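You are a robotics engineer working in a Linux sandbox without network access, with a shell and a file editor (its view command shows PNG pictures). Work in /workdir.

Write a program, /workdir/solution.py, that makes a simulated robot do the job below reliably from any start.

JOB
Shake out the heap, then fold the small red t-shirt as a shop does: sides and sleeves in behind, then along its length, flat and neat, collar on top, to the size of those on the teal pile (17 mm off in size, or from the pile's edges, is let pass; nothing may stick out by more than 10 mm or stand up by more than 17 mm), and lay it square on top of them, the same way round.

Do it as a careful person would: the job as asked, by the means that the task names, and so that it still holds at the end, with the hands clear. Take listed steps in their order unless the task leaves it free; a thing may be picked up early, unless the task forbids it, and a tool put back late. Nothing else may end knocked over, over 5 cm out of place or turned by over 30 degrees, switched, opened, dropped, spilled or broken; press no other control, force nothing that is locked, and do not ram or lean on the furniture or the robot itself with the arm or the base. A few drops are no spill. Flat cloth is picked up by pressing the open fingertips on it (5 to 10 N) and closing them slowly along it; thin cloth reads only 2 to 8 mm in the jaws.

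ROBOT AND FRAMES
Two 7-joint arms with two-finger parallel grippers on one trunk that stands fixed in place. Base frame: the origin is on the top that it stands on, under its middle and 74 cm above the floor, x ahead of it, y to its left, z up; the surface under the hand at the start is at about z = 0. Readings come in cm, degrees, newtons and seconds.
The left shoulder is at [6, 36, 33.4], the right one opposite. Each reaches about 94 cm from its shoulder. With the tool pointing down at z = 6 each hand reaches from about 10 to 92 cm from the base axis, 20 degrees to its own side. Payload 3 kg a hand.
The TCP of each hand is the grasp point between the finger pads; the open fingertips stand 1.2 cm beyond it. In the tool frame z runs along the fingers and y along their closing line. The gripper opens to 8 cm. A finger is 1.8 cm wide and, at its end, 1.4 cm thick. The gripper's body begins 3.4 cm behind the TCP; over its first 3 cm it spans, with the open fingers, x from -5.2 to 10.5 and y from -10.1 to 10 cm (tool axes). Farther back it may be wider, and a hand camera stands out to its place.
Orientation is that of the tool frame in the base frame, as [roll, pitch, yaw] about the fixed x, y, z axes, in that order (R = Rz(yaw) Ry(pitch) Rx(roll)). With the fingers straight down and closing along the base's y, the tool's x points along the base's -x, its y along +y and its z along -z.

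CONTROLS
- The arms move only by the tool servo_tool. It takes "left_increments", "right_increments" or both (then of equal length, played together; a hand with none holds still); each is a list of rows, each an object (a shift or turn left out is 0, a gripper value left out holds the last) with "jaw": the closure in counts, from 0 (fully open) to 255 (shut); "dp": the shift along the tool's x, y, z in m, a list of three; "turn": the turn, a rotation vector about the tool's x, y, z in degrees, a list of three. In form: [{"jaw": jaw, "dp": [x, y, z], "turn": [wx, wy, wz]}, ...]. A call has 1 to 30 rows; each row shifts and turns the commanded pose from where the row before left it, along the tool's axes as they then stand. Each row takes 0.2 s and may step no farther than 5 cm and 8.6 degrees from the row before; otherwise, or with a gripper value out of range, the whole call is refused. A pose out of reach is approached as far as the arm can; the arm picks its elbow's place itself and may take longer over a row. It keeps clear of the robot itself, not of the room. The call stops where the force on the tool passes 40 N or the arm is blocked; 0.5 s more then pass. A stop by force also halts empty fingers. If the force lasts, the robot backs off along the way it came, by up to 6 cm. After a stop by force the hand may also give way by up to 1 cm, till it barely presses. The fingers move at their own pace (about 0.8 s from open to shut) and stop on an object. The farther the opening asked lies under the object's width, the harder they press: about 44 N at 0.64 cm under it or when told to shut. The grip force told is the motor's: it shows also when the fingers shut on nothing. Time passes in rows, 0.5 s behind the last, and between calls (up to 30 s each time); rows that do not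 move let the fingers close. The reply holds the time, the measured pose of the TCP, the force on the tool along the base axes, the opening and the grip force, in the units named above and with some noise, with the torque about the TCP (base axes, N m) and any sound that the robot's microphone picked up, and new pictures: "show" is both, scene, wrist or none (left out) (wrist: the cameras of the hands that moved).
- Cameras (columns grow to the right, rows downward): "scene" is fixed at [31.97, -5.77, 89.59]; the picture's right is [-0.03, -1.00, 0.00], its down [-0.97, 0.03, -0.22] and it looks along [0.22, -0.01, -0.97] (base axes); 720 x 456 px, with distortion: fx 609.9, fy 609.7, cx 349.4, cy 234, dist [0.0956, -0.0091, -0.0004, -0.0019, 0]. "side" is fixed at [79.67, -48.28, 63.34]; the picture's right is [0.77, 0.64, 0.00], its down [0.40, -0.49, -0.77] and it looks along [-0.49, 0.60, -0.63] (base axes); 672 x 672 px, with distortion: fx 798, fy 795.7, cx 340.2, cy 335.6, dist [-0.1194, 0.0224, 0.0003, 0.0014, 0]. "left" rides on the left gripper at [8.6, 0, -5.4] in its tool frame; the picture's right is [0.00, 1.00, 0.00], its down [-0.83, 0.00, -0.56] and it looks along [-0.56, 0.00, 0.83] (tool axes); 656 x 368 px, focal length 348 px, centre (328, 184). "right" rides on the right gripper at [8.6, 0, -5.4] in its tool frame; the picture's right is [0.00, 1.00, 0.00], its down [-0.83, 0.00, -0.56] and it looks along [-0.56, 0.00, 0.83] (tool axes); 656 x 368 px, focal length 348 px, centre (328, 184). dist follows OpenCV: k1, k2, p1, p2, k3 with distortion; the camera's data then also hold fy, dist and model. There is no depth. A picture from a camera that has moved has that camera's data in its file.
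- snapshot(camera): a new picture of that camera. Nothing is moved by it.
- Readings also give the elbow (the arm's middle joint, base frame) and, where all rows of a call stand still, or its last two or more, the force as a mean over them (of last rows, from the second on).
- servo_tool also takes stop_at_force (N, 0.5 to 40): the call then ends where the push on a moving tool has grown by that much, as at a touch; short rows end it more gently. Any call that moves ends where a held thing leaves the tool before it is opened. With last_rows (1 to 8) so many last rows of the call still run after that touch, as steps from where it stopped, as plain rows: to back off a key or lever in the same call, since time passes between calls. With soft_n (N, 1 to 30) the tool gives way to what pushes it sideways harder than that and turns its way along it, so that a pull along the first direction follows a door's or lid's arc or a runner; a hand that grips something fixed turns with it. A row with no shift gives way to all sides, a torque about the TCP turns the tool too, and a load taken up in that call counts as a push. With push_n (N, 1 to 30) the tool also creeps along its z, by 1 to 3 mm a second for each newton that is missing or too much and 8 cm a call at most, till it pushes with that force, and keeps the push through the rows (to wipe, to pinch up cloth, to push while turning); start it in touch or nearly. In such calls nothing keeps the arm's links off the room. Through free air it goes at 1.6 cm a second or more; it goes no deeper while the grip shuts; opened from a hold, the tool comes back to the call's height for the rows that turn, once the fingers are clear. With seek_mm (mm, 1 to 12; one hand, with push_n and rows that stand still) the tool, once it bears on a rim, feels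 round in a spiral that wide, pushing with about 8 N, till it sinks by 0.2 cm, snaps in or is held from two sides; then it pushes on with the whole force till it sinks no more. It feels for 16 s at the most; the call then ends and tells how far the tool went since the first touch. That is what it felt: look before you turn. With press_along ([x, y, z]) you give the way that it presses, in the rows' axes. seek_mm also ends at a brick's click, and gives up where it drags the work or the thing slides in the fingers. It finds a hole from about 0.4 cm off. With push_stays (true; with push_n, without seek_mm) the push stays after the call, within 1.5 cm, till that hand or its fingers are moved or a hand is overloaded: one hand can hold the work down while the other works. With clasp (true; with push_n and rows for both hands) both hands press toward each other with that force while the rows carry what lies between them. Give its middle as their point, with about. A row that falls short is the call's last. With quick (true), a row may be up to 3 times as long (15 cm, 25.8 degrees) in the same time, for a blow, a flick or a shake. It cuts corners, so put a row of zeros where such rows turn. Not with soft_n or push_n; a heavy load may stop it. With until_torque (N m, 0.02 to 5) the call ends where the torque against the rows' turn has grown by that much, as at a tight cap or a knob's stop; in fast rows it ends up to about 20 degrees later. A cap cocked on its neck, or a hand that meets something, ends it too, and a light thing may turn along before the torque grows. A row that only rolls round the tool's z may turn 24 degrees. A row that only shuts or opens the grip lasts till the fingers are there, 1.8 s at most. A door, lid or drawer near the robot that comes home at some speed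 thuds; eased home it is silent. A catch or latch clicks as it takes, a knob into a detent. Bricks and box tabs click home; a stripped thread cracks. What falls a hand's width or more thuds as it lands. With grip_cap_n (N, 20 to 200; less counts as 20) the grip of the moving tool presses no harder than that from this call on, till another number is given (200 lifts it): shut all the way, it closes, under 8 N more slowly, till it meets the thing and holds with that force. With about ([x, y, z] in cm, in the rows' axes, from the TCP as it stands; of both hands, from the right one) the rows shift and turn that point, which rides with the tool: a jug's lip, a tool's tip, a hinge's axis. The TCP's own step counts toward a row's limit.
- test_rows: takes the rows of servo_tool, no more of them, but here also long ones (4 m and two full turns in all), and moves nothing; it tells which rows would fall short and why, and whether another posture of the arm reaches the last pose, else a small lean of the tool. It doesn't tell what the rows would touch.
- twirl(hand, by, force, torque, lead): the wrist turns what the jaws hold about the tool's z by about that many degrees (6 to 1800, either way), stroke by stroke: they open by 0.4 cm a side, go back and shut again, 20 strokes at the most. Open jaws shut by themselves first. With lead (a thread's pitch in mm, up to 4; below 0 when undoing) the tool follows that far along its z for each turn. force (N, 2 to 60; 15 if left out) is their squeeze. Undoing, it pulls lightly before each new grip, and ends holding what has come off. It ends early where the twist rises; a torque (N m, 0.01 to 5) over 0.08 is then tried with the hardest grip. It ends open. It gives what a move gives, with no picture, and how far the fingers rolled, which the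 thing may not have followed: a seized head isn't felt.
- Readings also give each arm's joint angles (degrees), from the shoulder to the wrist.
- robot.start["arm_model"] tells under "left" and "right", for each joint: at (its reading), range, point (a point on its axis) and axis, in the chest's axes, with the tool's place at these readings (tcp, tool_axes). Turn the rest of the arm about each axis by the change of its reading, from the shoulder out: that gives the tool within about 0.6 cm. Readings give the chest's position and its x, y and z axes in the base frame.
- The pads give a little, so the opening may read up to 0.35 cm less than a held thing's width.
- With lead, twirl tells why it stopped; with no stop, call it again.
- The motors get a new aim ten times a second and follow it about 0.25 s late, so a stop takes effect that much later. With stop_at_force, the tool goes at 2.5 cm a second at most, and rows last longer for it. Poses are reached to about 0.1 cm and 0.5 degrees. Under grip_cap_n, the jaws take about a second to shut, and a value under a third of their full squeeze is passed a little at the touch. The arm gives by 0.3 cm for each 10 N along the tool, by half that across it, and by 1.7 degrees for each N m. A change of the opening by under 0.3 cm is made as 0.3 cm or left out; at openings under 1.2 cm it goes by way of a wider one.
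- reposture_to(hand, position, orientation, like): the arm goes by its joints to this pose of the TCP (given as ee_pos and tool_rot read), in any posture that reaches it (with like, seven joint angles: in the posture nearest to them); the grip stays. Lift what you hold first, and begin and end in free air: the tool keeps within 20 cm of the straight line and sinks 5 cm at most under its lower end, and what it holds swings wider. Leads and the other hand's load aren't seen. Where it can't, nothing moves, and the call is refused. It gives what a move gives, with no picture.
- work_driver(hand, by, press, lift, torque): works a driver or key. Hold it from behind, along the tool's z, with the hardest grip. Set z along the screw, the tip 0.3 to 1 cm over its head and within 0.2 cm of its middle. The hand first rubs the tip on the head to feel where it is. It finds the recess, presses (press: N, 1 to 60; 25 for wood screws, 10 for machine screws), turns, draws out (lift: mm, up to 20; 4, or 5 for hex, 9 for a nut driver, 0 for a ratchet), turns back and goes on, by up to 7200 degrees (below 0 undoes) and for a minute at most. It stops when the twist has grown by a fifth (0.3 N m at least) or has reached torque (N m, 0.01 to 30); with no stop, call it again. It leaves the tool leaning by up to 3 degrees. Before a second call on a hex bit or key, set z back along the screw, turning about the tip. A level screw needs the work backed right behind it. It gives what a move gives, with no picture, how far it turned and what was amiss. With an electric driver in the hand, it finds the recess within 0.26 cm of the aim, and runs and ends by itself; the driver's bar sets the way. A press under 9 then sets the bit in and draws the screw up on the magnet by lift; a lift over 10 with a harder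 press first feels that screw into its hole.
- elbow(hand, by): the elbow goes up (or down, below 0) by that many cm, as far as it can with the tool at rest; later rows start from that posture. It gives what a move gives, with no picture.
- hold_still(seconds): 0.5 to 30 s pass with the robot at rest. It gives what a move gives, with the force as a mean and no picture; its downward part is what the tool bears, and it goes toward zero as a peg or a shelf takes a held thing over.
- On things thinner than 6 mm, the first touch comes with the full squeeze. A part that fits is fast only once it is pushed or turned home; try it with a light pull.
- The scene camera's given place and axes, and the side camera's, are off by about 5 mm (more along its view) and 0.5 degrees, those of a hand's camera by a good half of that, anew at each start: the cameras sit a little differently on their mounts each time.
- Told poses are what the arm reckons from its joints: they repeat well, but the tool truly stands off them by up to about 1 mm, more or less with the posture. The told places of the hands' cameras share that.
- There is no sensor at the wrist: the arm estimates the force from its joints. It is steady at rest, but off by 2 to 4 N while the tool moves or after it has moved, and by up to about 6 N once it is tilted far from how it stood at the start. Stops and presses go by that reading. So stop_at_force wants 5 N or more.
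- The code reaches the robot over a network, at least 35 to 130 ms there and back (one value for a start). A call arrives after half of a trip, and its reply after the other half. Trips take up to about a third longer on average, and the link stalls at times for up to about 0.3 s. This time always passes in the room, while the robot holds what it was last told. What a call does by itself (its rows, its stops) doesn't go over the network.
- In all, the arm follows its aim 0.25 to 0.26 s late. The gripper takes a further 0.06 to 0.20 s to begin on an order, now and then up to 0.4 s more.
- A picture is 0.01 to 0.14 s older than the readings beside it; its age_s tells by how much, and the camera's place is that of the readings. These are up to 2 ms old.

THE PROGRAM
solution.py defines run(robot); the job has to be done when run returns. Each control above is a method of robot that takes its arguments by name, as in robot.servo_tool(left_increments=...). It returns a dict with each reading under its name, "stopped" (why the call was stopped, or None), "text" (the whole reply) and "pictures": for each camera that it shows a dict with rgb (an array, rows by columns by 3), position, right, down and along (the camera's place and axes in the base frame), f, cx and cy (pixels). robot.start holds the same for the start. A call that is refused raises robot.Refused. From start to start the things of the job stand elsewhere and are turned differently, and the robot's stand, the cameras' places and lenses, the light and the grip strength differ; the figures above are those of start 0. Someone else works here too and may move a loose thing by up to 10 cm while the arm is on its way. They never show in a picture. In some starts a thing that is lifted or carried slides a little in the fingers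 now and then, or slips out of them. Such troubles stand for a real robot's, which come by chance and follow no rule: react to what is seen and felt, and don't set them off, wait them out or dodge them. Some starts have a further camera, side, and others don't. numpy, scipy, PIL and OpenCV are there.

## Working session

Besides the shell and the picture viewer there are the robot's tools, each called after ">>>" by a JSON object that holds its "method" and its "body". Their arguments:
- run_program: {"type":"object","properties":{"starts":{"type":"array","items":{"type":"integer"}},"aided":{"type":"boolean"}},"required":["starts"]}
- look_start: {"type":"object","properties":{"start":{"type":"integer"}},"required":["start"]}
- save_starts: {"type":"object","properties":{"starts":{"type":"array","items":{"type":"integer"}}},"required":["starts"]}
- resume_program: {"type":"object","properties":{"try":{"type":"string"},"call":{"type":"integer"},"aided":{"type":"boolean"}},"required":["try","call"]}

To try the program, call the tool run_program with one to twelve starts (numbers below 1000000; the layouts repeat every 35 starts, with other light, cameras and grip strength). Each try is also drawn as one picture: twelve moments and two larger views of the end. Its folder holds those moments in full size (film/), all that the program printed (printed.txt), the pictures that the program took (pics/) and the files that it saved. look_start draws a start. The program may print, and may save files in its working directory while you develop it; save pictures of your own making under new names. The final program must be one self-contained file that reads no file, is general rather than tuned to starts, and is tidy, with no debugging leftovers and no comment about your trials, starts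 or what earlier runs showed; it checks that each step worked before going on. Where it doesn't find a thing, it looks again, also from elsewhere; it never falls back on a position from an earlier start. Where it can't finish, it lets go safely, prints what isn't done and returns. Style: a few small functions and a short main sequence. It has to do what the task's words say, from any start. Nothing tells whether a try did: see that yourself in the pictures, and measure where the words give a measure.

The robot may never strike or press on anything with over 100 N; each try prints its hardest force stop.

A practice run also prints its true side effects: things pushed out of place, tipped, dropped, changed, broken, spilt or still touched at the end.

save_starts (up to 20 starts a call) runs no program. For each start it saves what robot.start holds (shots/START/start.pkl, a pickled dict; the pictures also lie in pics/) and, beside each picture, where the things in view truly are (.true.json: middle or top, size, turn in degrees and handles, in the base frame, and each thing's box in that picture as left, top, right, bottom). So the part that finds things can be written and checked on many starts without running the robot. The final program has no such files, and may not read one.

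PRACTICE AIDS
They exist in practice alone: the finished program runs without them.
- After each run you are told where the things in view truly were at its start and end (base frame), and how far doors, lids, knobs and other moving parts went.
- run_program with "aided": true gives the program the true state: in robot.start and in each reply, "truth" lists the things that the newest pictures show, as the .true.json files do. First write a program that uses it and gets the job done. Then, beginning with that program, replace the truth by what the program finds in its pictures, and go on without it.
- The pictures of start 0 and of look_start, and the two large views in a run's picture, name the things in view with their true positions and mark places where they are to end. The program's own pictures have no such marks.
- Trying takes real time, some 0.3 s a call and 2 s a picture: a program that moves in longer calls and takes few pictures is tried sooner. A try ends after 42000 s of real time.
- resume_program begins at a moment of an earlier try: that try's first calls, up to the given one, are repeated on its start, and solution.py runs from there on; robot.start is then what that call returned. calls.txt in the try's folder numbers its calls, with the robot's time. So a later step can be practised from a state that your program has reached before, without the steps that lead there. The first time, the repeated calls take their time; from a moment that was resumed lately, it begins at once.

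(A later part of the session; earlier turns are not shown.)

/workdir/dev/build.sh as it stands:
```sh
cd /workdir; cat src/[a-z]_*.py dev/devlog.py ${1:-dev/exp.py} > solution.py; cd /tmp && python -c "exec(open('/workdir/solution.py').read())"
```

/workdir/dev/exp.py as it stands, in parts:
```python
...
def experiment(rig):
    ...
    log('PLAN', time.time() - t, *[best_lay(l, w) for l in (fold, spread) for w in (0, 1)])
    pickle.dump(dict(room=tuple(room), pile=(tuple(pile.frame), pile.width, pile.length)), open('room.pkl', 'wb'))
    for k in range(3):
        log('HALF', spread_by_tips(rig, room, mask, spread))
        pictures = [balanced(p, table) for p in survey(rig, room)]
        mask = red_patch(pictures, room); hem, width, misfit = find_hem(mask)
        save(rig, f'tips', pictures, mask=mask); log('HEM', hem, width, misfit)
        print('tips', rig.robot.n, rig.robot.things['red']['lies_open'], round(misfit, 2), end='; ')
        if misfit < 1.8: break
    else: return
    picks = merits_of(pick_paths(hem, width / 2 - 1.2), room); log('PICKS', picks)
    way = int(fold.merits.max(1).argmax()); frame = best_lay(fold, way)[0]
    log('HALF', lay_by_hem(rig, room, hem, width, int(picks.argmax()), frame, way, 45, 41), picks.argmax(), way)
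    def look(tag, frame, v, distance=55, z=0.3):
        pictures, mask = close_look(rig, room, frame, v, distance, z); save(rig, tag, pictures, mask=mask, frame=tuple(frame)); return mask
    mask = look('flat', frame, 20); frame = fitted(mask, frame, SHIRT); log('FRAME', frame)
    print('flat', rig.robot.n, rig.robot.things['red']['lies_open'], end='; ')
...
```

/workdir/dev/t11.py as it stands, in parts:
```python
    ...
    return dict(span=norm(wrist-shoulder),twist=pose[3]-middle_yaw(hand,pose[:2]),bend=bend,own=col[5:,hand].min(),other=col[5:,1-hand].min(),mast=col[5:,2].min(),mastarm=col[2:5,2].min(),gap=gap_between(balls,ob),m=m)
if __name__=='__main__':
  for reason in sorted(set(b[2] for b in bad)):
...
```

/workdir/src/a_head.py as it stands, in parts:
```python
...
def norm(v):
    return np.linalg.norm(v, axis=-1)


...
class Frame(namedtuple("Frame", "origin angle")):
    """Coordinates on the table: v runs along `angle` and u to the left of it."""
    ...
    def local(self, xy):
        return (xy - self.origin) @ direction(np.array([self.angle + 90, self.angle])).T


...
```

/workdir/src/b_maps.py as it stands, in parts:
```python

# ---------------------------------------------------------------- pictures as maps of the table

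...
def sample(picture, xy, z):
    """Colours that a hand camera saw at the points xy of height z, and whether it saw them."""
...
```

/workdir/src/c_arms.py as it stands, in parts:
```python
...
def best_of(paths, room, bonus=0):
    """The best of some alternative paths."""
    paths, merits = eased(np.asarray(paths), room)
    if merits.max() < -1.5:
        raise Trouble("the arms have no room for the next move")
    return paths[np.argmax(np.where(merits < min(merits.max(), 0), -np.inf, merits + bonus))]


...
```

```bash
cd /workdir; sed 's/if misfit < 1.8: break/if misfit < 9: break/' dev/exp.py > /tmp/e.py; sh dev/build.sh /tmp/e.py; sed -i 's/    if merits.max() < -1.5:/    if merits.max() < -1005:/' solution.py; python dev/fake.py 12; grep -v "^#" /tmp/log.txt | cut -c1-200; tail -n 22 /tmp/log.txt | cut -c1-200;  sh dev/build.sh
```

```text
{'bite': 2.2, 'arch': 0.75, 'sbite': 3.2, 'tbite': 4.5}
tips 31 0.21 2.72; flat 44 0.21; packet 77 20.6 21.8; TROUBLE 87 the red shirt is not in view

PARAMS {'bite': np.float64(2.2), 'arch': np.float64(0.75), 'sbite': np.float64(3.2), 'tbite': np.float64(4.5)}
PILE 4.2 Box(frame=Frame(origin=array([50.76, 39.51]), angle=np.float64(198.0)), width=np.float64(18.482441358987888), length=np.float64(22.081149969115746))
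PLAN 8.718278646469116 (Frame(origin=array([20.,  0.]), angle=np.float64(-30.0)), np.float64(2.1)) (Frame(origin=array([37.5, 15. ]), angle=np.float64(-80.0)), np.float64(1.3949123493138)) (Frame(orig
HALF 23.599999999999998
LOOK 0 tips call 31 {'name': 'small red t-shirt', 'centre': [56.6, 4.5, 3.1], 'corners': [[46.8, 0.6, 0.1], [65.5, -4.1, 1.9], [65.6, 5.8, 7.4], [50.5, 15.7, 0.2]], 'top_z': 10.1, 'own_corners': [[59.
HEM Frame(origin=array([59.12,  6.88]), angle=np.float64(-137.81771284438202)) 24.063253152343947 2.7157795298126026
PICKS [-5.51  3.49]
HALF 16.400000000000002 1 0
LOOK 1 flat call 44 {'name': 'small red t-shirt', 'centre': [56.6, 4.5, 3.1], 'corners': [[46.8, 0.6, 0.1], [65.5, -4.1, 1.9], [65.6, 5.8, 7.4], [50.5, 15.7, 0.2]], 'top_z': 10.1, 'own_corners': [[59.
FRAME Frame(origin=array([18.9 , -0.24]), angle=np.float64(-34.18736202872601))
LOOK 2 neck call 49 {'name': 'small red t-shirt', 'centre': [56.6, 4.5, 3.1], 'corners': [[46.8, 0.6, 0.1], [65.5, -4.1, 1.9], [65.6, 5.8, 7.4], [50.5, 15.7, 0.2]], 'top_z': 10.1, 'own_corners': [[59.
GRIPS [[-2.2  11.3 ]
 [33.53 36.44]]
LOOK 3 side1 call 58 {'name': 'small red t-shirt', 'centre': [56.6, 4.5, 3.1], 'corners': [[46.8, 0.6, 0.1], [65.5, -4.1, 1.9], [65.6, 5.8, 7.4], [50.5, 15.7, 0.2]], 'top_z': 10.1, 'own_corners': [[59
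GRIPS [[ 2.2  11.3 ]
 [17.09 29.14]]
LOOK 4 side-1 call 69 {'name': 'small red t-shirt', 'centre': [56.6, 4.5, 3.1], 'corners': [[46.8, 0.6, 0.1], [65.5, -4.1, 1.9], [65.6, 5.8, 7.4], [50.5, 15.7, 0.2]], 'top_z': 10.1, 'own_corners': [[5
ENDS [[ 7. 30.]
 [-7. 30.]] 40.903948231448865
LOOK 5 length call 77 {'name': 'small red t-shirt', 'centre': [56.6, 4.5, 3.1], 'corners': [[46.8, 0.6, 0.1], [65.5, -4.1, 1.9], [65.6, 5.8, 7.4], [50.5, 15.7, 0.2]], 'top_z': 10.1, 'own_corners': [[5
BOX Box(frame=Frame(origin=array([58.9 ,  6.29]), angle=np.float64(-15.187362028726007)), width=np.float64(20.584178174158676), length=np.float64(21.756156330157676))
TRANSFER [ 1.55 -8.3 ] [ -1.87 -27.4 ]
TROUBLE the red shirt is not in view clock: 0.0
left_ee_pos: [61.2, 18.55, 26.89]
left_tool_rot: [-180.0, 0.0, 180.0]
left_force: [0.0, 0.0, 0.0]
left_ft_torque: [0.0, 0.0, 0.0]
left_finger_gap: 8.01
left_grasp_force: 0.1
left_joint angles: [15.0, 9.0, 2.7, 116.7, -0.5, 54.3, 17.9]
left_elbow: [18.6, 32.2, 63.31]
right_ee_pos: [56.56, -25.47, 30.12]
right_tool_rot: [-180.0, -0.1, -180.0]
right_force: [0.0, 0.0, 0.0]
right_ft_torque: [0.0, 0.0, 0.0]
right_finger_gap: 8.01
right_grasp_force: 0.1
right_joint angles: [5.5, -3.3, 6.2, 127.3, 0.4, 56.1, 11.5]
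right_elbow: [12.22, -34.49, 65.43]
chest position: [-0.0, 0.0, 33.4]
chest axes: [[1.0, 0.0, 0.0], [0.0, 1.0, 0.0], [0.0, 0.0, 1.0]]
#83 real 0 clk 218.7 l [40.2, 43.5, 14.5, -72.0, 3.7, -11.4] F[0.0, 0.0, 0.0] g2.415686274509804 r [44.6, 30.1, 14.5, 108.0, -3.7, 11.4] F[0.0, 0.0, 0.0] g2.415686274509804 None [] 9
#84 real 0 clk 223.6 l [55.9, 41.2, 37.0, -162.0, 7.6, 2.5] F[0.0, 0.0, 0.0] g2.415686274509804 r [47.4, -43.3, 32.0, 45.0, -0.0, 0.0] F[0.0, 0.0, 0.0] g2.415686274509804 None [] 22
#86 real 0 clk 229.9 l [45.6, 37.9, 37.0, 18.0, -7.6, -2.5] F[0.0, 0.0, 0.0] g2.415686274509804 r [47.4, -43.3, 32.0, 45.0, -0.0, 0.0] F[0.0, 0.0, 0.0] g2.415686274509804 None [] 29
TROUBLE the red shirt is not in view clock: 0.0
left_ee_pos: [61.2, 18.55, 26.89]
left_tool_rot: [-180.0, 0.0, 180.0]
left_force: [0.0, 0.0, 0.0]
left_ft_torque: [0.0, 0.0, 0.0]
left_finger_gap: 8.01
left_grasp_force: 0.1
left_joint angles: [15.0, 9.0, 2.7, 116.7, -0.5, 54.3, 17.9]
left_elbow: [18.6, 32.2, 63.31]
right_ee_pos: [56.56, -25.47, 30.12]
right_tool_rot: [-180.0, -0.1, -180.0]
right_force: [0.0, 0.0, 0.0]
right_ft_torque: [0.0, 0.0, 0.0]
right_finger_gap: 8.01
right_grasp_force: 0.1
right_joint angles: [5.5, -3.3, 6.2, 127.3, 0.4, 56.1, 11.5]
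right_elbow: [12.22, -34.49, 65.43]
chest position: [-0.0, 0.0, 33.4]
chest axes: [[1.0, 0.0, 0.0], [0.0, 1.0, 0.0], [0.0, 0.0, 1.0]]
```

>>> {"method": "run_program", "body": {"starts": [0,1,2,7,8,9,11,14,17,21,22,28], "aided": true}}

```text
start 0: the program ran to its end; ended at 201 s after 69 calls; force stops 0; side effects: child tee is still touched; picture: runs/012_start0/film.png
truly, at the start (base frame, cm): small red t-shirt middle [55.9, -9.7, 3.1], its own corners (two of the hem, then the upper outer ends) [[59.1, -8.6, 0.8], [56.6, -7.9, 0.1], [50.1, -1.1, 0.1], [58.6, -19.7, 0.2]], the middle of its top edge [51.5, -11.4, 0.2], 21% lying open; folded teal t-shirt middle [54.7, 26.7, 3.6], turned 68.0 degrees; folded teal t-shirt middle [53.8, 26.4, 1.5], turned 65.0 degrees; t-shirt tray middle [54.1, 26.5, 0.5], turned 66.0 degrees
truly, at the end (base frame, cm): small red t-shirt middle [31.5, -8.4, 1.3], its own corners (two of the hem, then the upper outer ends) [[15.8, -3.7, 1.4], [19.5, 2.1, 1.6], [36.1, -10.1, 3.2], [29.1, -12.5, 2.4]], the middle of its top edge [35.7, -21.8, 0.2], 41% lying open; folded teal t-shirt middle [53.8, 26.4, 1.5], turned 65.0 degrees; t-shirt tray middle [54.1, 26.5, 0.5], turned 66.0 degrees; folded teal t-shirt middle [54.7, 26.7, 3.6], turned 68.0 degrees
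{'bite': 2.2, 'arch': 0.4, 'sbite': 2.2, 'tbite': 3.5}
tips 31 0.62 1.37; flat 43 0.95; TROUBLE 69 the cloth is not in the fingers

start 1: the program ran to its end; ended at 168 s after 57 calls; force stops 1, the hardest at 63 N; side effects: child tee is still touched; picture: runs/012_start1/film.png
truly, at the start (base frame, cm): small red t-shirt middle [56.5, -6.6, 3.1], its own corners (two of the hem, then the upper outer ends) [[59.4, -4.7, 0.8], [56.7, -4.7, 0.1], [48.8, 0.4, 0.1], [61.6, -15.6, 0.2]], the middle of its top edge [52.7, -9.3, 0.2], 21% lying open; folded teal t-shirt middle [48.5, 34.9, 3.6], turned 112.0 degrees; folded teal t-shirt middle [47.7, 33.6, 1.5], turned 110.0 degrees; t-shirt tray middle [48.2, 34.3, 0.5], turned 111.0 degrees
truly, at the end (base frame, cm): small red t-shirt middle [41.8, -18.7, 0.6], its own corners (two of the hem, then the upper outer ends) [[15.5, -20.3, 0.2], [26.5, -1.0, 1.9], [48.8, -20.8, 0.7], [43.6, -34.9, 0.1]], the middle of its top edge [60.8, -25.1, 0.2], 73% lying open
{'bite': 2.2, 'arch': 0.4, 'sbite': 3.2, 'tbite': 3.5}
tips 30 0.64 1.02; flat 42 0.93; TROUBLE 57 a move was cut short: stopped in row 2 (left hand): the force on the tool passed its limit at 63 N (the readings are from after the stop); the commanded pose is now the measured one

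start 2: the program ran to its end; ended at 106 s after 40 calls; force stops 0; side effects: none; picture: runs/012_start2/film.png
truly, at the start (base frame, cm): small red t-shirt middle [53.0, -3.0, 3.1], its own corners (two of the hem, then the upper outer ends) [[56.1, -1.7, 0.8], [53.5, -1.1, 0.1], [46.7, 5.3, 0.1], [56.3, -12.8, 0.2]], the middle of its top edge [48.7, -5.0, 0.2], 22% lying open; folded teal t-shirt middle [54.5, 29.7, 3.6], turned 87.0 degrees; folded teal t-shirt middle [53.3, 29.2, 1.5], turned 84.0 degrees; t-shirt tray middle [53.9, 29.3, 0.5], turned 86.0 degrees
truly, at the end (base frame, cm): small red t-shirt middle [38.2, -7.8, 0.5], its own corners (two of the hem, then the upper outer ends) [[10.7, -10.1, 0.2], [27.2, 17.5, 0.6], [54.8, 2.8, 0.1], [37.4, -26.2, 0.1]], the middle of its top edge [54.7, -18.2, 0.2], 93% lying open; folded teal t-shirt middle [53.3, 29.2, 1.5], turned 84.0 degrees; t-shirt tray middle [53.9, 29.3, 0.5], turned 86.0 degrees; folded teal t-shirt middle [54.5, 29.7, 3.6], turned 87.0 degrees
{'bite': 1.6, 'arch': 0.4, 'sbite': 2.2, 'tbite': 4.5}
tips 31 0.62 1.13; TROUBLE 40 a move was cut short: out of reach

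start 7: the program ran to its end; ended at 91 s after 34 calls; force stops 0; side effects: child tee is still touched; picture: runs/012_start7/film.png
truly, at the start (base frame, cm): small red t-shirt middle [52.5, -2.3, 3.1], its own corners (two of the hem, then the upper outer ends) [[55.9, -2.0, 0.8], [53.6, -0.7, 0.1], [49.2, 7.6, 0.1], [52.4, -12.6, 0.2]], the middle of its top edge [47.8, -2.8, 0.2], 22% lying open; folded teal t-shirt middle [53.8, 30.9, 3.6], turned 89.0 degrees; folded teal t-shirt middle [52.6, 30.2, 1.5], turned 86.0 degrees; t-shirt tray middle [53.3, 30.4, 0.5], turned 87.0 degrees
truly, at the end (base frame, cm): small red t-shirt middle [48.7, -0.7, 12.0], its own corners (two of the hem, then the upper outer ends) [[50.5, 9.5, 12.4], [48.6, 3.6, 39.8], [55.1, 6.8, 4.1], [41.2, -19.1, 0.1]], the middle of its top edge [54.1, -1.0, 0.2], 22% lying open
{'bite': 2.2, 'arch': 0.4, 'sbite': 2.2, 'tbite': 3.5}
tips 31 0.62 1.13; TROUBLE 34 the cloth is not in the fingers

start 8: the program ran to its end; ended at 108 s after 40 calls; force stops 1, the hardest at 58 N; side effects: none; picture: runs/012_start8/film.png
truly, at the start (base frame, cm): small red t-shirt middle [46.0, -3.9, 3.1], its own corners (two of the hem, then the upper outer ends) [[49.3, -3.6, 0.8], [47.0, -2.3, 0.1], [42.3, 5.8, 0.1], [46.2, -14.3, 0.2]], the middle of its top edge [41.3, -4.6, 0.2], 21% lying open; folded teal t-shirt middle [53.3, 27.8, 3.6], turned 88.0 degrees; folded teal t-shirt middle [52.0, 26.9, 1.5], turned 85.0 degrees; t-shirt tray middle [52.8, 27.4, 0.5], turned 87.0 degrees
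truly, at the end (base frame, cm): small red t-shirt middle [44.5, -12.1, 0.6], its own corners (two of the hem, then the upper outer ends) [[22.1, -18.0, 0.2], [38.2, 9.8, 0.5], [62.2, 1.1, 0.8], [34.5, -33.8, 0.2]], the middle of its top edge [39.3, -8.4, 0.6], 64% lying open; folded teal t-shirt middle [53.3, 27.8, 3.6], turned 88.0 degrees; folded teal t-shirt middle [52.0, 26.9, 1.5], turned 85.0 degrees; t-shirt tray middle [52.8, 27.4, 0.5], turned 87.0 degrees
{'bite': 1.6, 'arch': 0.75, 'sbite': 3.2, 'tbite': 4.5}
tips 31 0.64 0.97; TROUBLE 40 a move was cut short: out of reach

start 9: the program ran to its end; ended at 106 s after 37 calls; force stops 0; side effects: child tee is still touched; picture: runs/012_start9/film.png
truly, at the start (base frame, cm): small red t-shirt middle [49.1, -13.0, 3.1], its own corners (two of the hem, then the upper outer ends) [[52.3, -13.9, 0.8], [50.6, -11.9, 0.1], [49.3, -2.6, 0.1], [45.5, -22.7, 0.2]], the middle of its top edge [44.5, -11.9, 0.2], 21% lying open; folded teal t-shirt middle [54.0, 29.9, 3.6], turned 87.0 degrees; folded teal t-shirt middle [52.7, 29.0, 1.5], turned 84.0 degrees; t-shirt tray middle [53.5, 29.5, 0.5], turned 86.0 degrees
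truly, at the end (base frame, cm): small red t-shirt middle [39.5, -6.1, 0.5], its own corners (two of the hem, then the upper outer ends) [[13.6, -15.3, 0.1], [23.8, 15.4, 1.1], [52.1, 6.2, 0.1], [42.5, -24.5, 0.1]], the middle of its top edge [58.4, -12.2, 0.2], 91% lying open; folded teal t-shirt middle [52.7, 29.0, 1.5], turned 84.0 degrees; t-shirt tray middle [53.5, 29.5, 0.5], turned 86.0 degrees; folded teal t-shirt middle [54.0, 29.9, 3.6], turned 87.0 degrees
{'bite': 1.6, 'arch': 0.75, 'sbite': 2.2, 'tbite': 3.5}
tips 30 0.64 1.24; TROUBLE 37 the cloth is not in the fingers

start 11: the program ran to its end; ended at 240 s after 79 calls; force stops 0; side effects: none; picture: runs/012_start11/film.png
truly, at the start (base frame, cm): small red t-shirt middle [53.8, -6.5, 3.1], its own corners (two of the hem, then the upper outer ends) [[57.0, -5.3, 0.8], [54.4, -4.7, 0.1], [47.8, 1.9, 0.1], [56.8, -16.4, 0.2]], the middle of its top edge [49.5, -8.4, 0.2], 21% lying open; folded teal t-shirt middle [57.7, 28.2, 3.6], turned 86.0 degrees; folded teal t-shirt middle [56.5, 27.8, 1.5], turned 84.0 degrees; t-shirt tray middle [57.2, 27.8, 0.5], turned 85.0 degrees
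truly, at the end (base frame, cm): small red t-shirt middle [29.2, 1.8, 1.4], its own corners (two of the hem, then the upper outer ends) [[17.4, 3.2, 2.0], [20.3, 8.5, 1.9], [30.4, 2.8, 1.0], [30.4, -2.9, 1.5]], the middle of its top edge [19.7, 3.3, 1.6], 27% lying open; folded teal t-shirt middle [57.7, 28.2, 3.6], turned 86.0 degrees; folded teal t-shirt middle [56.5, 27.8, 1.5], turned 84.0 degrees; t-shirt tray middle [57.2, 27.8, 0.5], turned 85.0 degrees
{'bite': 1.6, 'arch': 0.4, 'sbite': 2.2, 'tbite': 3.5}
tips 31 0.6 1.33; flat 43 0.91; packet 76 18.8 22.5; TROUBLE 79 the cloth is not in the fingers

start 14: the program ran to its end; ended at 80 s after 33 calls; force stops 0; side effects: child tee is still touched; picture: runs/012_start14/film.png
truly, at the start (base frame, cm): small red t-shirt middle [50.7, -10.9, 3.1], its own corners (two of the hem, then the upper outer ends) [[54.0, -11.9, 0.8], [52.3, -9.8, 0.1], [51.3, -0.5, 0.1], [46.8, -20.5, 0.2]], the middle of its top edge [46.2, -9.6, 0.2], 21% lying open; folded teal t-shirt middle [58.3, 24.2, 3.6], turned 67.0 degrees; folded teal t-shirt middle [57.4, 24.7, 1.5], turned 64.0 degrees; t-shirt tray middle [57.6, 24.0, 0.5], turned 66.0 degrees
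truly, at the end (base frame, cm): small red t-shirt middle [51.2, -2.6, 17.9], its own corners (two of the hem, then the upper outer ends) [[55.0, -2.6, 13.1], [53.6, 0.0, 40.0], [51.2, 1.2, 26.9], [43.4, -8.8, 0.2]], the middle of its top edge [44.9, -3.5, 18.8], 14% lying open
{'bite': 1.6, 'arch': 0.75, 'sbite': 2.2, 'tbite': 3.5}
tips 30 0.61 1.25; TROUBLE 33 the cloth is not in the fingers

start 17: the program ran to its end; ended at 69 s after 22 calls; force stops 0; side effects: none; picture: runs/012_start17/film.png
truly, at the start (base frame, cm): small red t-shirt middle [55.4, -19.3, 3.1], its own corners (two of the hem, then the upper outer ends) [[58.8, -19.2, 0.8], [56.5, -17.8, 0.1], [52.3, -9.4, 0.1], [55.1, -29.7, 0.2]], the middle of its top edge [50.7, -19.7, 0.2], 21% lying open; folded teal t-shirt middle [60.3, 29.3, 3.6], turned 65.0 degrees; folded teal t-shirt middle [59.4, 29.4, 1.5], turned 63.0 degrees; t-shirt tray middle [59.7, 29.1, 0.5], turned 64.0 degrees
truly, at the end (base frame, cm): small red t-shirt middle [36.9, -13.5, 0.5], its own corners (two of the hem, then the upper outer ends) [[54.9, -3.9, 0.2], [24.9, 4.9, 0.2], [15.7, -11.3, 0.1], [59.6, -22.9, 0.9]], the middle of its top edge [39.4, -6.9, 0.2], 63% lying open
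{'bite': 2.2, 'arch': 0.4, 'sbite': 2.2, 'tbite': 4.5}
TROUBLE 22 a move was cut short: out of reach

start 21: the program ran to its end; ended at 117 s after 40 calls; force stops 0; side effects: none; picture: runs/012_start21/film.png
truly, at the start (base frame, cm): small red t-shirt middle [51.0, -16.7, 3.1], its own corners (two of the hem, then the upper outer ends) [[54.3, -16.2, 0.8], [52.0, -15.0, 0.1], [46.9, -7.1, 0.1], [51.7, -27.0, 0.2]], the middle of its top edge [46.4, -17.5, 0.2], 21% lying open; folded teal t-shirt middle [53.2, 28.4, 3.6], turned 98.0 degrees; folded teal t-shirt middle [52.1, 27.6, 1.5], turned 96.0 degrees; t-shirt tray middle [52.7, 27.8, 0.5], turned 97.0 degrees
truly, at the end (base frame, cm): small red t-shirt middle [36.0, -4.9, 0.5], its own corners (two of the hem, then the upper outer ends) [[10.4, -13.3, 0.2], [20.9, 14.6, 0.2], [47.7, 8.4, 0.6], [38.9, -22.9, 0.1]], the middle of its top edge [54.9, -10.5, 0.2], 91% lying open; folded teal t-shirt middle [52.1, 27.6, 1.5], turned 96.0 degrees; t-shirt tray middle [52.7, 27.8, 0.5], turned 97.0 degrees; folded teal t-shirt middle [53.2, 28.4, 3.6], turned 98.0 degrees
{'bite': 2.2, 'arch': 0.4, 'sbite': 2.2, 'tbite': 3.5}
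tips 31 0.62 1.77; TROUBLE 40 a move was cut short: out of reach

start 22: the program ran to its end; ended at 50 s after 16 calls; force stops 0; side effects: child tee is still touched; picture: runs/012_start22/film.png
truly, at the start (base frame, cm): small red t-shirt middle [54.4, -5.0, 3.1], its own corners (two of the hem, then the upper outer ends) [[57.5, -3.7, 0.8], [54.9, -3.1, 0.1], [48.2, 3.4, 0.1], [57.5, -14.9, 0.2]], the middle of its top edge [50.0, -6.9, 0.2], 21% lying open; folded teal t-shirt middle [54.2, 29.6, 3.6], turned 89.0 degrees; folded teal t-shirt middle [52.9, 29.0, 1.5], turned 86.0 degrees; t-shirt tray middle [53.7, 29.1, 0.5], turned 87.0 degrees
truly, at the end (base frame, cm): small red t-shirt middle [42.9, -6.0, 17.3], its own corners (two of the hem, then the upper outer ends) [[43.5, -1.9, 0.2], [48.6, 1.1, 13.9], [41.1, -0.7, 39.4], [40.8, -14.9, 0.2]], the middle of its top edge [45.6, -0.9, 15.1], 11% lying open
{'bite': 1.6, 'arch': 0.75, 'sbite': 2.2, 'tbite': 3.5}
TROUBLE 16 the cloth is not in the fingers

start 28: the program ran to its end; ended at 98 s after 37 calls; force stops 0; side effects: child tee is still touched; picture: runs/012_start28/film.png
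truly, at the start (base frame, cm): small red t-shirt middle [59.1, -11.7, 3.1], its own corners (two of the hem, then the upper outer ends) [[61.4, -9.2, 0.8], [58.8, -9.8, 0.1], [49.9, -6.7, 0.1], [66.1, -19.3, 0.2]], the middle of its top edge [56.0, -15.2, 0.2], 21% lying open; folded teal t-shirt middle [49.7, 34.3, 3.6], turned 93.0 degrees; folded teal t-shirt middle [48.6, 34.5, 1.5], turned 90.0 degrees; t-shirt tray middle [49.2, 33.8, 0.5], turned 91.0 degrees
truly, at the end (base frame, cm): small red t-shirt middle [54.8, -29.8, 20.9], its own corners (two of the hem, then the upper outer ends) [[52.8, -33.5, 49.5], [59.3, -33.3, 22.3], [62.7, -30.4, 1.7], [49.2, -31.4, 13.7]], the middle of its top edge [55.6, -36.2, 4.0], 10% lying open
{'bite': 1.6, 'arch': 0.4, 'sbite': 3.2, 'tbite': 4.5}
tips 31 0.65 0.95; TROUBLE 37 the cloth is not in the fingers
```

```bash
cd /workdir; for s in 0 1 2 7 8 9 11 14 17 21 22 28; do echo "== $s"; grep -B4 -A0 "^TROUBLE" runs/012_start$s/log.txt | cut -c1-260; grep -A40 "^TROUBLE" runs/012_start$s/log.txt | grep -i "short\|joint ang\|stopped" | cut -c1-330; done
```

```text
== 0
 [-7.  30. ]] 41.2006066456286
#67 real 7 clk 191.0 l [58.1, -14.3, 0.8, -119.0, -3.9, -6.8] F[1.1, 0.8, -0.5] g3.23 r [41.8, -21.2, 1.1, 60.6, 3.7, 6.6] F[0.2, 0.0, -0.4] g3.16 None [] 19
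#68 real 32 clk 194.0 l [56.8, -13.7, 0.4, -118.7, -3.4, -6.7] F[3.3, 0.1, 7.0] g0.0 r [40.7, -20.3, 0.2, 60.3, 4.0, 6.8] F[0.2, -2.4, 5.8] g0.17 None ['push_n'] 12
#69 real 60 clk 201.1 l [23.6, 5.2, 1.2, -119.2, -4.3, -6.9] F[1.6, 1.5, 1.9] g0.0 r [26.1, -12.7, 1.2, 61.2, -6.3, 6.1] F[-0.2, -0.3, 4.3] g0.17 None [] 29
TROUBLE the cloth is not in the fingers clock: 201.1
left_joint angles: [45.7, 19.1, 21.5, 157.8, 55.9, -0.2, -109.3]
right_joint angles: [11.6, 17.5, 32.4, 168.4, 10.8, -2.9, -29.1]
== 1
GRIPS [[-15.25   1.1 ]
 [-16.62  32.17]]
#56 real 5 clk 166.4 l [17.8, -20.5, 10.2, -30.1, -0.2, -20.2] F[-1.8, -0.7, -0.6] g3.2 r [44.1, -37.4, 10.1, 150.0, -0.2, 0.0] F[-0.2, -2.4, 0.8] g3.2 None [] 30
#57 real 5 clk 167.8 l [18.2, -20.8, 1.3, -30.1, 0.2, -19.5] F[-2.2, 0.2, 0.6] g3.2 r [44.2, -37.4, 1.2, 149.8, -0.6, -0.0] F[0.3, -0.3, -1.0] g3.2 stopped in row 2 (left hand): the force on the tool passed i [] 2
TROUBLE a move was cut short: stopped in row 2 (left hand): the force on the tool passed its limit at 63 N (the readings are from after the stop); the commanded pose is now the measured one clock: 167.8
TROUBLE a move was cut short: stopped in row 2 (left hand): the force on the tool passed its limit at 63 N (the readings are from after the stop); the commanded pose is now the measured one clock: 167.8
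left_joint angles: [66.6, 36.2, 7.9, 129.7, -13.0, -4.4, 55.3]
right_joint angles: [-0.2, 18.8, -1.1, 156.1, 3.5, 5.7, -154.5]
stopped in row 2 (left hand): the force on the tool passed its limit at 63 N (the readings are from after the stop); the commanded pose is now the measured one
== 2
#38 real 70 clk 102.5 l [29.0, 15.0, 0.7, -120.0, 0.2, -0.0] F[0.4, -2.2, 0.6] g0.26 r [13.7, -11.6, 0.8, 60.1, -14.1, -13.9] F[3.5, 1.8, 5.8] g0.21 None [] 24
#39 real 26 clk 105.2 l [25.6, 16.8, 4.0, -120.0, -0.0, 0.1] F[3.2, -0.4, -2.7] g2.47 r [10.3, -9.7, 5.6, 60.0, -14.0, -14.1] F[-1.3, -0.5, 1.1] g2.47 None [] 9
HALF 15.254952173708446 0 0
#40 real 1 clk 106.3 l [25.7, 16.9, 4.3, -120.0, 0.1, 0.2] F[2.5, -1.3, -2.0] g2.47 r [10.4, -9.7, 9.8, 60.2, -16.4, -11.7] F[-0.4, 2.1, -0.9] g2.47 None [] 30
TROUBLE a move was cut short: out of reach clock: 106.3
TROUBLE a move was cut short: out of reach clock: 106.3
left_joint angles: [12.7, 4.5, 19.2, 173.8, -40.8, 2.6, -47.4]
left hand out of reach, approached as far as the arm can: row 1 (row 1: joint 4 at its end (1 is at the shoulder); short by 4.1 cm and 3.0 degrees)
right_joint angles: [19.1, -18.2, 62.2, 166.7, 42.4, 46.9, -18.4]
== 7
PICKS [ 1.87 -5.2 ]
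#32 real 7 clk 84.7 l [37.6, 8.2, 0.9, -115.2, 0.0, 0.1] F[-0.2, 0.8, 0.1] g3.14 r [25.6, -17.6, 1.0, 64.9, -10.2, 0.3] F[-1.0, 0.0, 1.1] g3.17 None [] 27
#33 real 41 clk 87.7 l [39.1, 7.4, 0.3, -115.0, -0.0, -0.1] F[-0.8, 0.3, 3.9] g0.26 r [26.9, -18.2, 0.6, 64.7, -9.9, 0.1] F[0.4, 0.3, 2.0] g0.0 None ['push_n'] 12
#34 real 45 clk 90.9 l [48.3, 2.9, 39.7, -115.6, 0.1, 0.4] F[-0.5, 1.0, 1.1] g0.24 r [36.1, -22.6, 39.9, 64.6, -5.1, -8.7] F[0.3, 0.1, 0.9] g0.0 None [] 9
TROUBLE the cloth is not in the fingers clock: 90.9
left_joint angles: [53.2, -4.4, -14.5, 112.1, -1.5, 72.4, -76.4]
right_joint angles: [15.0, -36.5, 10.0, 139.6, -0.2, 84.6, -42.0]
== 8
#38 real 4 clk 100.1 l [29.5, 15.9, 0.6, -120.1, 0.0, -0.1] F[-1.2, 0.9, 0.0] g2.15 r [13.1, -12.5, 0.5, 60.1, -13.6, -14.4] F[0.1, 1.5, 0.4] g3.08 None [] 24
#39 real 4 clk 106.0 l [26.3, 17.7, 9.6, -119.9, 0.1, 0.2] F[-2.4, -1.1, 0.1] g2.46 r [10.0, -10.5, 9.5, 60.1, -13.8, -14.0] F[-0.5, 2.3, -2.8] g2.42 None [] 9
HALF 16.424786453935173 0 0
#40 real 1 clk 107.5 l [26.5, 17.8, 11.8, -120.1, 1.5, 1.7] F[-0.9, 0.2, -1.6] g2.46 r [10.0, -10.5, 13.9, 59.8, -17.1, -11.2] F[-1.4, 0.9, -2.4] g2.42 None [] 30
TROUBLE a move was cut short: out of reach clock: 107.5
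TROUBLE a move was cut short: out of reach clock: 107.5
left_joint angles: [163.6, 84.5, -91.2, 171.1, 86.5, 83.0, -127.5]
left hand out of reach, approached as far as the arm can: row 1 (row 1: joint 1 at its end (1 is at the shoulder); short by 2.2 cm and 2.0 degrees)
right_joint angles: [30.7, -29.0, 49.1, 167.8, 41.7, 58.2, -17.6]
== 9
#34 real 17 clk 91.0 l [60.2, -0.9, 46.9, -110.0, 0.3, -0.4] F[0.5, 1.2, -1.0] g0.2 r [50.9, -26.7, 47.1, 70.2, 0.0, -0.0] F[-1.4, -0.7, -0.7] g0.15 None [] 7
#35 real 14 clk 93.1 l [61.0, 1.3, 47.0, -110.1, -0.1, -0.2] F[0.0, -2.0, -0.2] g0.2 r [50.0, -28.9, 47.0, 70.2, 0.0, 0.1] F[1.6, 2.4, -0.2] g0.15 stopped in row 7 (right hand): the force on the tool changed ['stop_at_force'] 7
#36 real 56 clk 100.1 l [60.9, 0.9, 47.0, -110.1, 0.0, 0.4] F[-0.8, -1.2, -1.8] g0.2 r [50.2, -28.6, 47.0, 70.0, 0.2, -0.2] F[0.3, 0.1, 0.3] g0.15 None ['quick'] 8
#37 real 59 clk 106.0 l [24.2, 13.9, 0.6, -109.8, -5.1, 8.4] F[0.5, 0.2, 2.8] g0.2 r [13.4, -15.1, 1.0, 69.7, -9.8, -30.2] F[4.2, -2.0, 9.5] g0.03 None [] 25
TROUBLE the cloth is not in the fingers clock: 106.0
left_joint angles: [79.5, 15.5, -19.6, 165.2, 28.8, 11.4, -78.4]
right_joint angles: [-44.0, -27.3, 128.3, 160.1, 39.3, 43.8, -26.8]
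== 11
TRANSFER [ 1.96 -6.19] [  2.13 -22.51]
#77 real 10 clk 233.8 l [22.4, 12.8, 1.6, -116.6, -10.5, -1.9] F[0.5, 0.9, 2.2] g4.48 r [16.1, 0.2, 1.7, 63.4, 5.1, 10.6] F[-1.1, 0.0, 1.8] g4.51 None [] 21
#78 real 28 clk 236.8 l [24.3, 11.8, 1.1, -116.8, -10.4, -1.7] F[-0.6, 1.0, 5.8] g0.0 r [18.1, -0.6, 0.9, 63.4, 5.1, 10.5] F[-2.3, -1.0, 4.9] g0.0 None ['push_n'] 12
#79 real 10 clk 240.2 l [41.2, 3.6, 27.5, -116.5, -5.3, -10.6] F[0.2, 1.2, 1.9] g0.0 r [34.8, -9.2, 27.4, 63.4, 5.4, 11.2] F[1.4, -0.6, 0.9] g0.0 None [] 14
TROUBLE the cloth is not in the fingers clock: 240.2
left_joint angles: [52.7, -10.1, -13.3, 137.9, 12.1, 49.9, -84.6]
right_joint angles: [107.0, -64.4, -63.0, 153.9, -59.6, 66.3, 21.2]
== 14
PICKS [ 1.8  -2.41]
#31 real 9 clk 74.2 l [43.7, 5.7, 1.0, -128.7, -0.1, -0.0] F[0.6, 3.2, 0.4] g3.23 r [26.0, -15.7, 0.9, 51.0, -10.0, 0.3] F[-1.9, 2.0, 2.1] g3.2 None [] 29
#32 real 54 clk 77.1 l [45.0, 4.7, 0.3, -128.6, 0.2, -0.0] F[-0.7, 1.3, 3.8] g0.4 r [27.2, -16.7, 0.6, 50.9, -9.7, 0.4] F[-1.3, 0.0, 3.1] g0.03 None ['push_n'] 12
#33 real 48 clk 79.6 l [52.7, -1.3, 39.7, -128.8, -0.2, 0.0] F[0.7, 2.9, -1.0] g0.4 r [35.2, -23.4, 39.7, 51.2, -20.2, -0.2] F[-1.9, 2.3, -0.4] g0.03 None [] 9
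TROUBLE the cloth is not in the fingers clock: 79.6
left_joint angles: [43.0, 6.7, -4.7, 98.7, 0.6, 74.9, -90.6]
right_joint angles: [-7.9, -32.6, 21.6, 134.2, 14.4, 96.9, -43.4]
== 17
#20 real 114 clk 64.2 l [16.9, -14.2, 0.7, -19.9, -0.1, 0.3] F[0.1, -0.5, 3.5] g0.4 r [54.2, -27.9, 0.7, 160.1, -0.2, 0.1] F[-2.8, 2.3, 0.3] g0.21 None [] 25
#21 real 46 clk 67.1 l [15.5, -17.6, 1.7, -20.2, -0.3, 0.0] F[-0.7, 0.8, -0.1] g2.45 r [52.8, -31.5, 2.1, 160.1, -0.2, -0.0] F[2.3, -0.8, -0.7] g2.43 None [] 9
HALF 19.904921188355488
#22 real 11 clk 68.7 l [15.4, -17.6, 22.8, -20.0, -8.5, -8.7] F[-0.4, 0.0, -0.3] g2.45 r [52.7, -31.5, 24.5, 160.1, -0.0, -0.0] F[1.5, -1.2, -1.5] g2.43 None [] 30
TROUBLE a move was cut short: out of reach clock: 68.7
TROUBLE a move was cut short: out of reach clock: 68.7
left_joint angles: [57.2, 3.5, 20.8, 131.2, 14.1, 39.6, 47.4]
left hand out of reach, approached as far as the arm can: row 5 (row 5: the arm would meet the other arm; short by 1.5 cm and 1.0 degrees)
right_joint angles: [-1.2, -7.6, 6.7, 139.3, 1.2, 48.3, -155.5]
== 21
#38 real 59 clk 113.2 l [24.4, 14.8, 0.7, -109.9, -5.1, 8.5] F[-0.2, -2.8, -0.3] g0.4 r [13.4, -15.8, 0.7, 70.1, -9.5, -30.2] F[0.6, 4.4, 5.8] g0.4 None [] 25
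#39 real 23 clk 115.8 l [20.9, 16.1, 3.5, -110.0, -5.0, 8.6] F[-0.2, 0.3, -0.9] g2.42 r [9.7, -14.6, 5.6, 70.4, -9.7, -30.3] F[-1.0, 1.4, -0.8] g2.42 None [] 9
HALF 16.26571705628054 0 0
#40 real 1 clk 117.0 l [20.9, 16.2, 3.8, -110.0, -5.0, 8.6] F[-0.8, 0.6, -1.1] g2.42 r [9.7, -14.6, 9.8, 70.2, -10.6, -28.8] F[-0.9, 1.5, -1.2] g2.42 None [] 30
TROUBLE a move was cut short: out of reach clock: 117.0
TROUBLE a move was cut short: out of reach clock: 117.0
left_joint angles: [-1.8, 3.3, 49.6, 174.0, -18.4, 14.3, -43.6]
left hand out of reach, approached as far as the arm can: row 1 (row 1: joint 4 at its end (1 is at the shoulder); short by 4.2 cm and 2.0 degrees)
right_joint angles: [24.3, -14.4, 58.2, 166.4, 20.4, 54.5, -8.8]
== 22
PLAN 69.7780020236969 (Frame(origin=array([20. ,  2.5]), angle=np.float64(-30.0)), np.float64(2.0486524785412663)) (Frame(origin=array([ 42.5, -32.5]), angle=np.float64(100.0)), np.float64(0.8000134827508357)) (Frame(origin=array([22.5,  0. ]), angle=np.float6
#14 real 18 clk 37.5 l [48.0, 3.4, 2.8, -38.6, 1.1, -0.5] F[0.7, 1.2, 0.3] g3.47 r [64.8, -9.8, 3.1, 141.6, 19.0, 1.1] F[0.5, -0.6, 0.7] g3.55 None [] 23
#15 real 229 clk 46.5 l [48.2, 3.4, 0.6, -38.7, 1.2, -0.7] F[-1.2, 0.8, 7.3] g0.51 r [65.9, -9.8, 0.8, 141.5, 18.9, 1.1] F[-0.9, 0.8, 7.2] g0.0 None ['push_n'] 17
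#16 real 65 clk 49.6 l [42.2, -4.8, 39.8, -38.6, 1.0, -0.5] F[0.7, 1.5, -1.3] g0.51 r [58.6, -17.9, 39.7, 141.7, -0.9, 0.7] F[-0.5, -0.5, 0.9] g0.0 None [] 9
TROUBLE the cloth is not in the fingers clock: 49.6
left_joint angles: [26.2, -3.9, 21.7, 111.4, 1.2, 71.1, 8.9]
right_joint angles: [-1.7, -0.6, 20.3, 107.7, 1.2, 73.6, -123.5]
== 28
#34 real 32 clk 91.2 l [34.7, -5.5, 39.6, -73.2, 0.0, 0.5] F[0.4, 2.1, -0.2] g0.4 r [43.1, -32.7, 39.7, 107.1, -5.0, 8.7] F[0.3, 0.8, 0.6] g0.26 None [] 9
#35 real 33 clk 94.0 l [64.7, -3.0, 46.9, -120.1, 10.1, 0.1] F[-0.5, 2.5, -0.6] g0.4 r [50.6, -27.5, 47.1, 59.8, -0.3, 0.2] F[0.4, -0.2, 1.4] g0.26 None [] 10
#36 real 19 clk 95.9 l [66.0, -0.7, 47.1, -120.0, 10.1, -0.0] F[0.4, 1.1, 0.4] g0.0 r [49.2, -29.8, 46.9, 60.0, 0.0, -0.0] F[0.4, 0.8, 0.0] g0.26 stopped in row 6 (left hand): the held thing left the tool;  ['stop_at_force'] 6
#37 real 22 clk 97.7 l [69.4, -3.1, 48.8, -120.0, 10.3, -0.1] F[-0.9, 3.4, 0.9] g0.0 r [53.6, -32.0, 49.0, 60.0, 0.1, -0.0] F[0.1, 0.1, -0.8] g0.26 None ['quick'] 8
TROUBLE the cloth is not in the fingers clock: 97.7
left_joint angles: [33.1, 47.1, 1.1, 24.2, -6.4, 100.0, -87.9]
left hand out of reach, approached as far as the arm can: row 2 (row 2: the arm is stretched; short by 0.9 cm and 0.0 degrees)
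right_joint angles: [90.0, 54.2, -122.1, 105.9, 45.3, 104.7, -92.6]
```

```bash
cd /workdir; cat > dev/v.py <<'EOF'
"""v.py RUN starts... [--tags a,b] : top views of saved looks in the shirt's frame"""
import pickle, sys, glob, cv2, numpy as np
exec(''.join(open(f).read() for f in sorted(glob.glob('/workdir/src/[a-z]_*.py'))))
np.set_printoptions(precision=1,suppress=True,linewidth=200)
def load(f):
    d=pickle.load(open(f,'rb'))
    for p in d['pictures']: p['rgb']=p['rgb'].astype(np.float32)
    return d
def top(d,S=7,u=(-28,28),v=(-8,46),z=0.3,which=None,mark=True):
    fr=Frame(*d['frame']) if 'frame' in d else Frame(MAP_XY[d['mask']].mean(0)-(19,0),0)
    uv=np.stack(np.meshgrid(np.arange(u[1],u[0],-1/S),np.arange(v[1],v[0],-1/S)),-1); xy=fr.at(uv)
    im=np.zeros(xy.shape[:2]+(3,)); w=np.zeros(xy.shape[:2])-1e9
    for i,p in enumerate(d['pictures']):
        if which is not None and i!=which: continue
        c,seen=sample(p,xy,z); q=np.where(seen,-norm(xy-p['position'][:2])*(len(d['pictures'])>2)-i*0.01,-1e8); m=q>w; im[m]=c[m]; w[m]=q[m]
    im=np.clip(im*np.array([215,200,170]),0,255).astype(np.uint8)[:,:,::-1].copy()
    px=lambda q:(int((u[1]-q[0])*S),int((v[1]-q[1])*S))
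    t=d['truth']
    if t and mark:
        for i,c in enumerate(t['own_corners']+[t['neck']]):
            cv2.circle(im,px(fr.local(np.array(c[:2]))),3,[(255,0,0),(255,255,0),(0,255,0),(0,255,255),(255,255,255)][i],-1)
    return im
def sheet(ims,n,out='/workdir/viz/a.jpg'):
    ims=ims+[ims[0]*0]*(-len(ims)%n)
    cv2.imwrite(out,np.vstack([np.hstack(ims[i:i+n]) for i in range(0,len(ims),n)]),[1,88])
if __name__=='__main__':
    a=[x for x in sys.argv[1:] if '=' not in x]; o=dict(x.split('=') for x in sys.argv[1:] if '=' in x)
    ims=[]
    for s in a[1:]:
        for f in sorted(glob.glob(f'/workdir/runs/{a[0]}_start{s}/look*.pkl')):
            d=load(f)
            if 'tags' in o and not any(d['tag'].startswith(t) for t in o['tags'].split(',')): continue
            im=top(d,float(o.get('S',7)),eval(o.get('u','(-28,28)')),eval(o.get('v','(-8,46)')),float(o.get('z',0.3)),mark='nomark' not in o)
            cv2.putText(im,f"{s}/{f[-6:-4]} {d['tag']} {d['truth'] and d['truth']['lies_open']}",(3,14),0,0.5,(0,0,0),1); ims.append(im)
    sheet(ims,int(o.get('n',4)))
EOF
python dev/v.py 012 11 0 1 tags=flat,side,length
```

```text
(no output)
```

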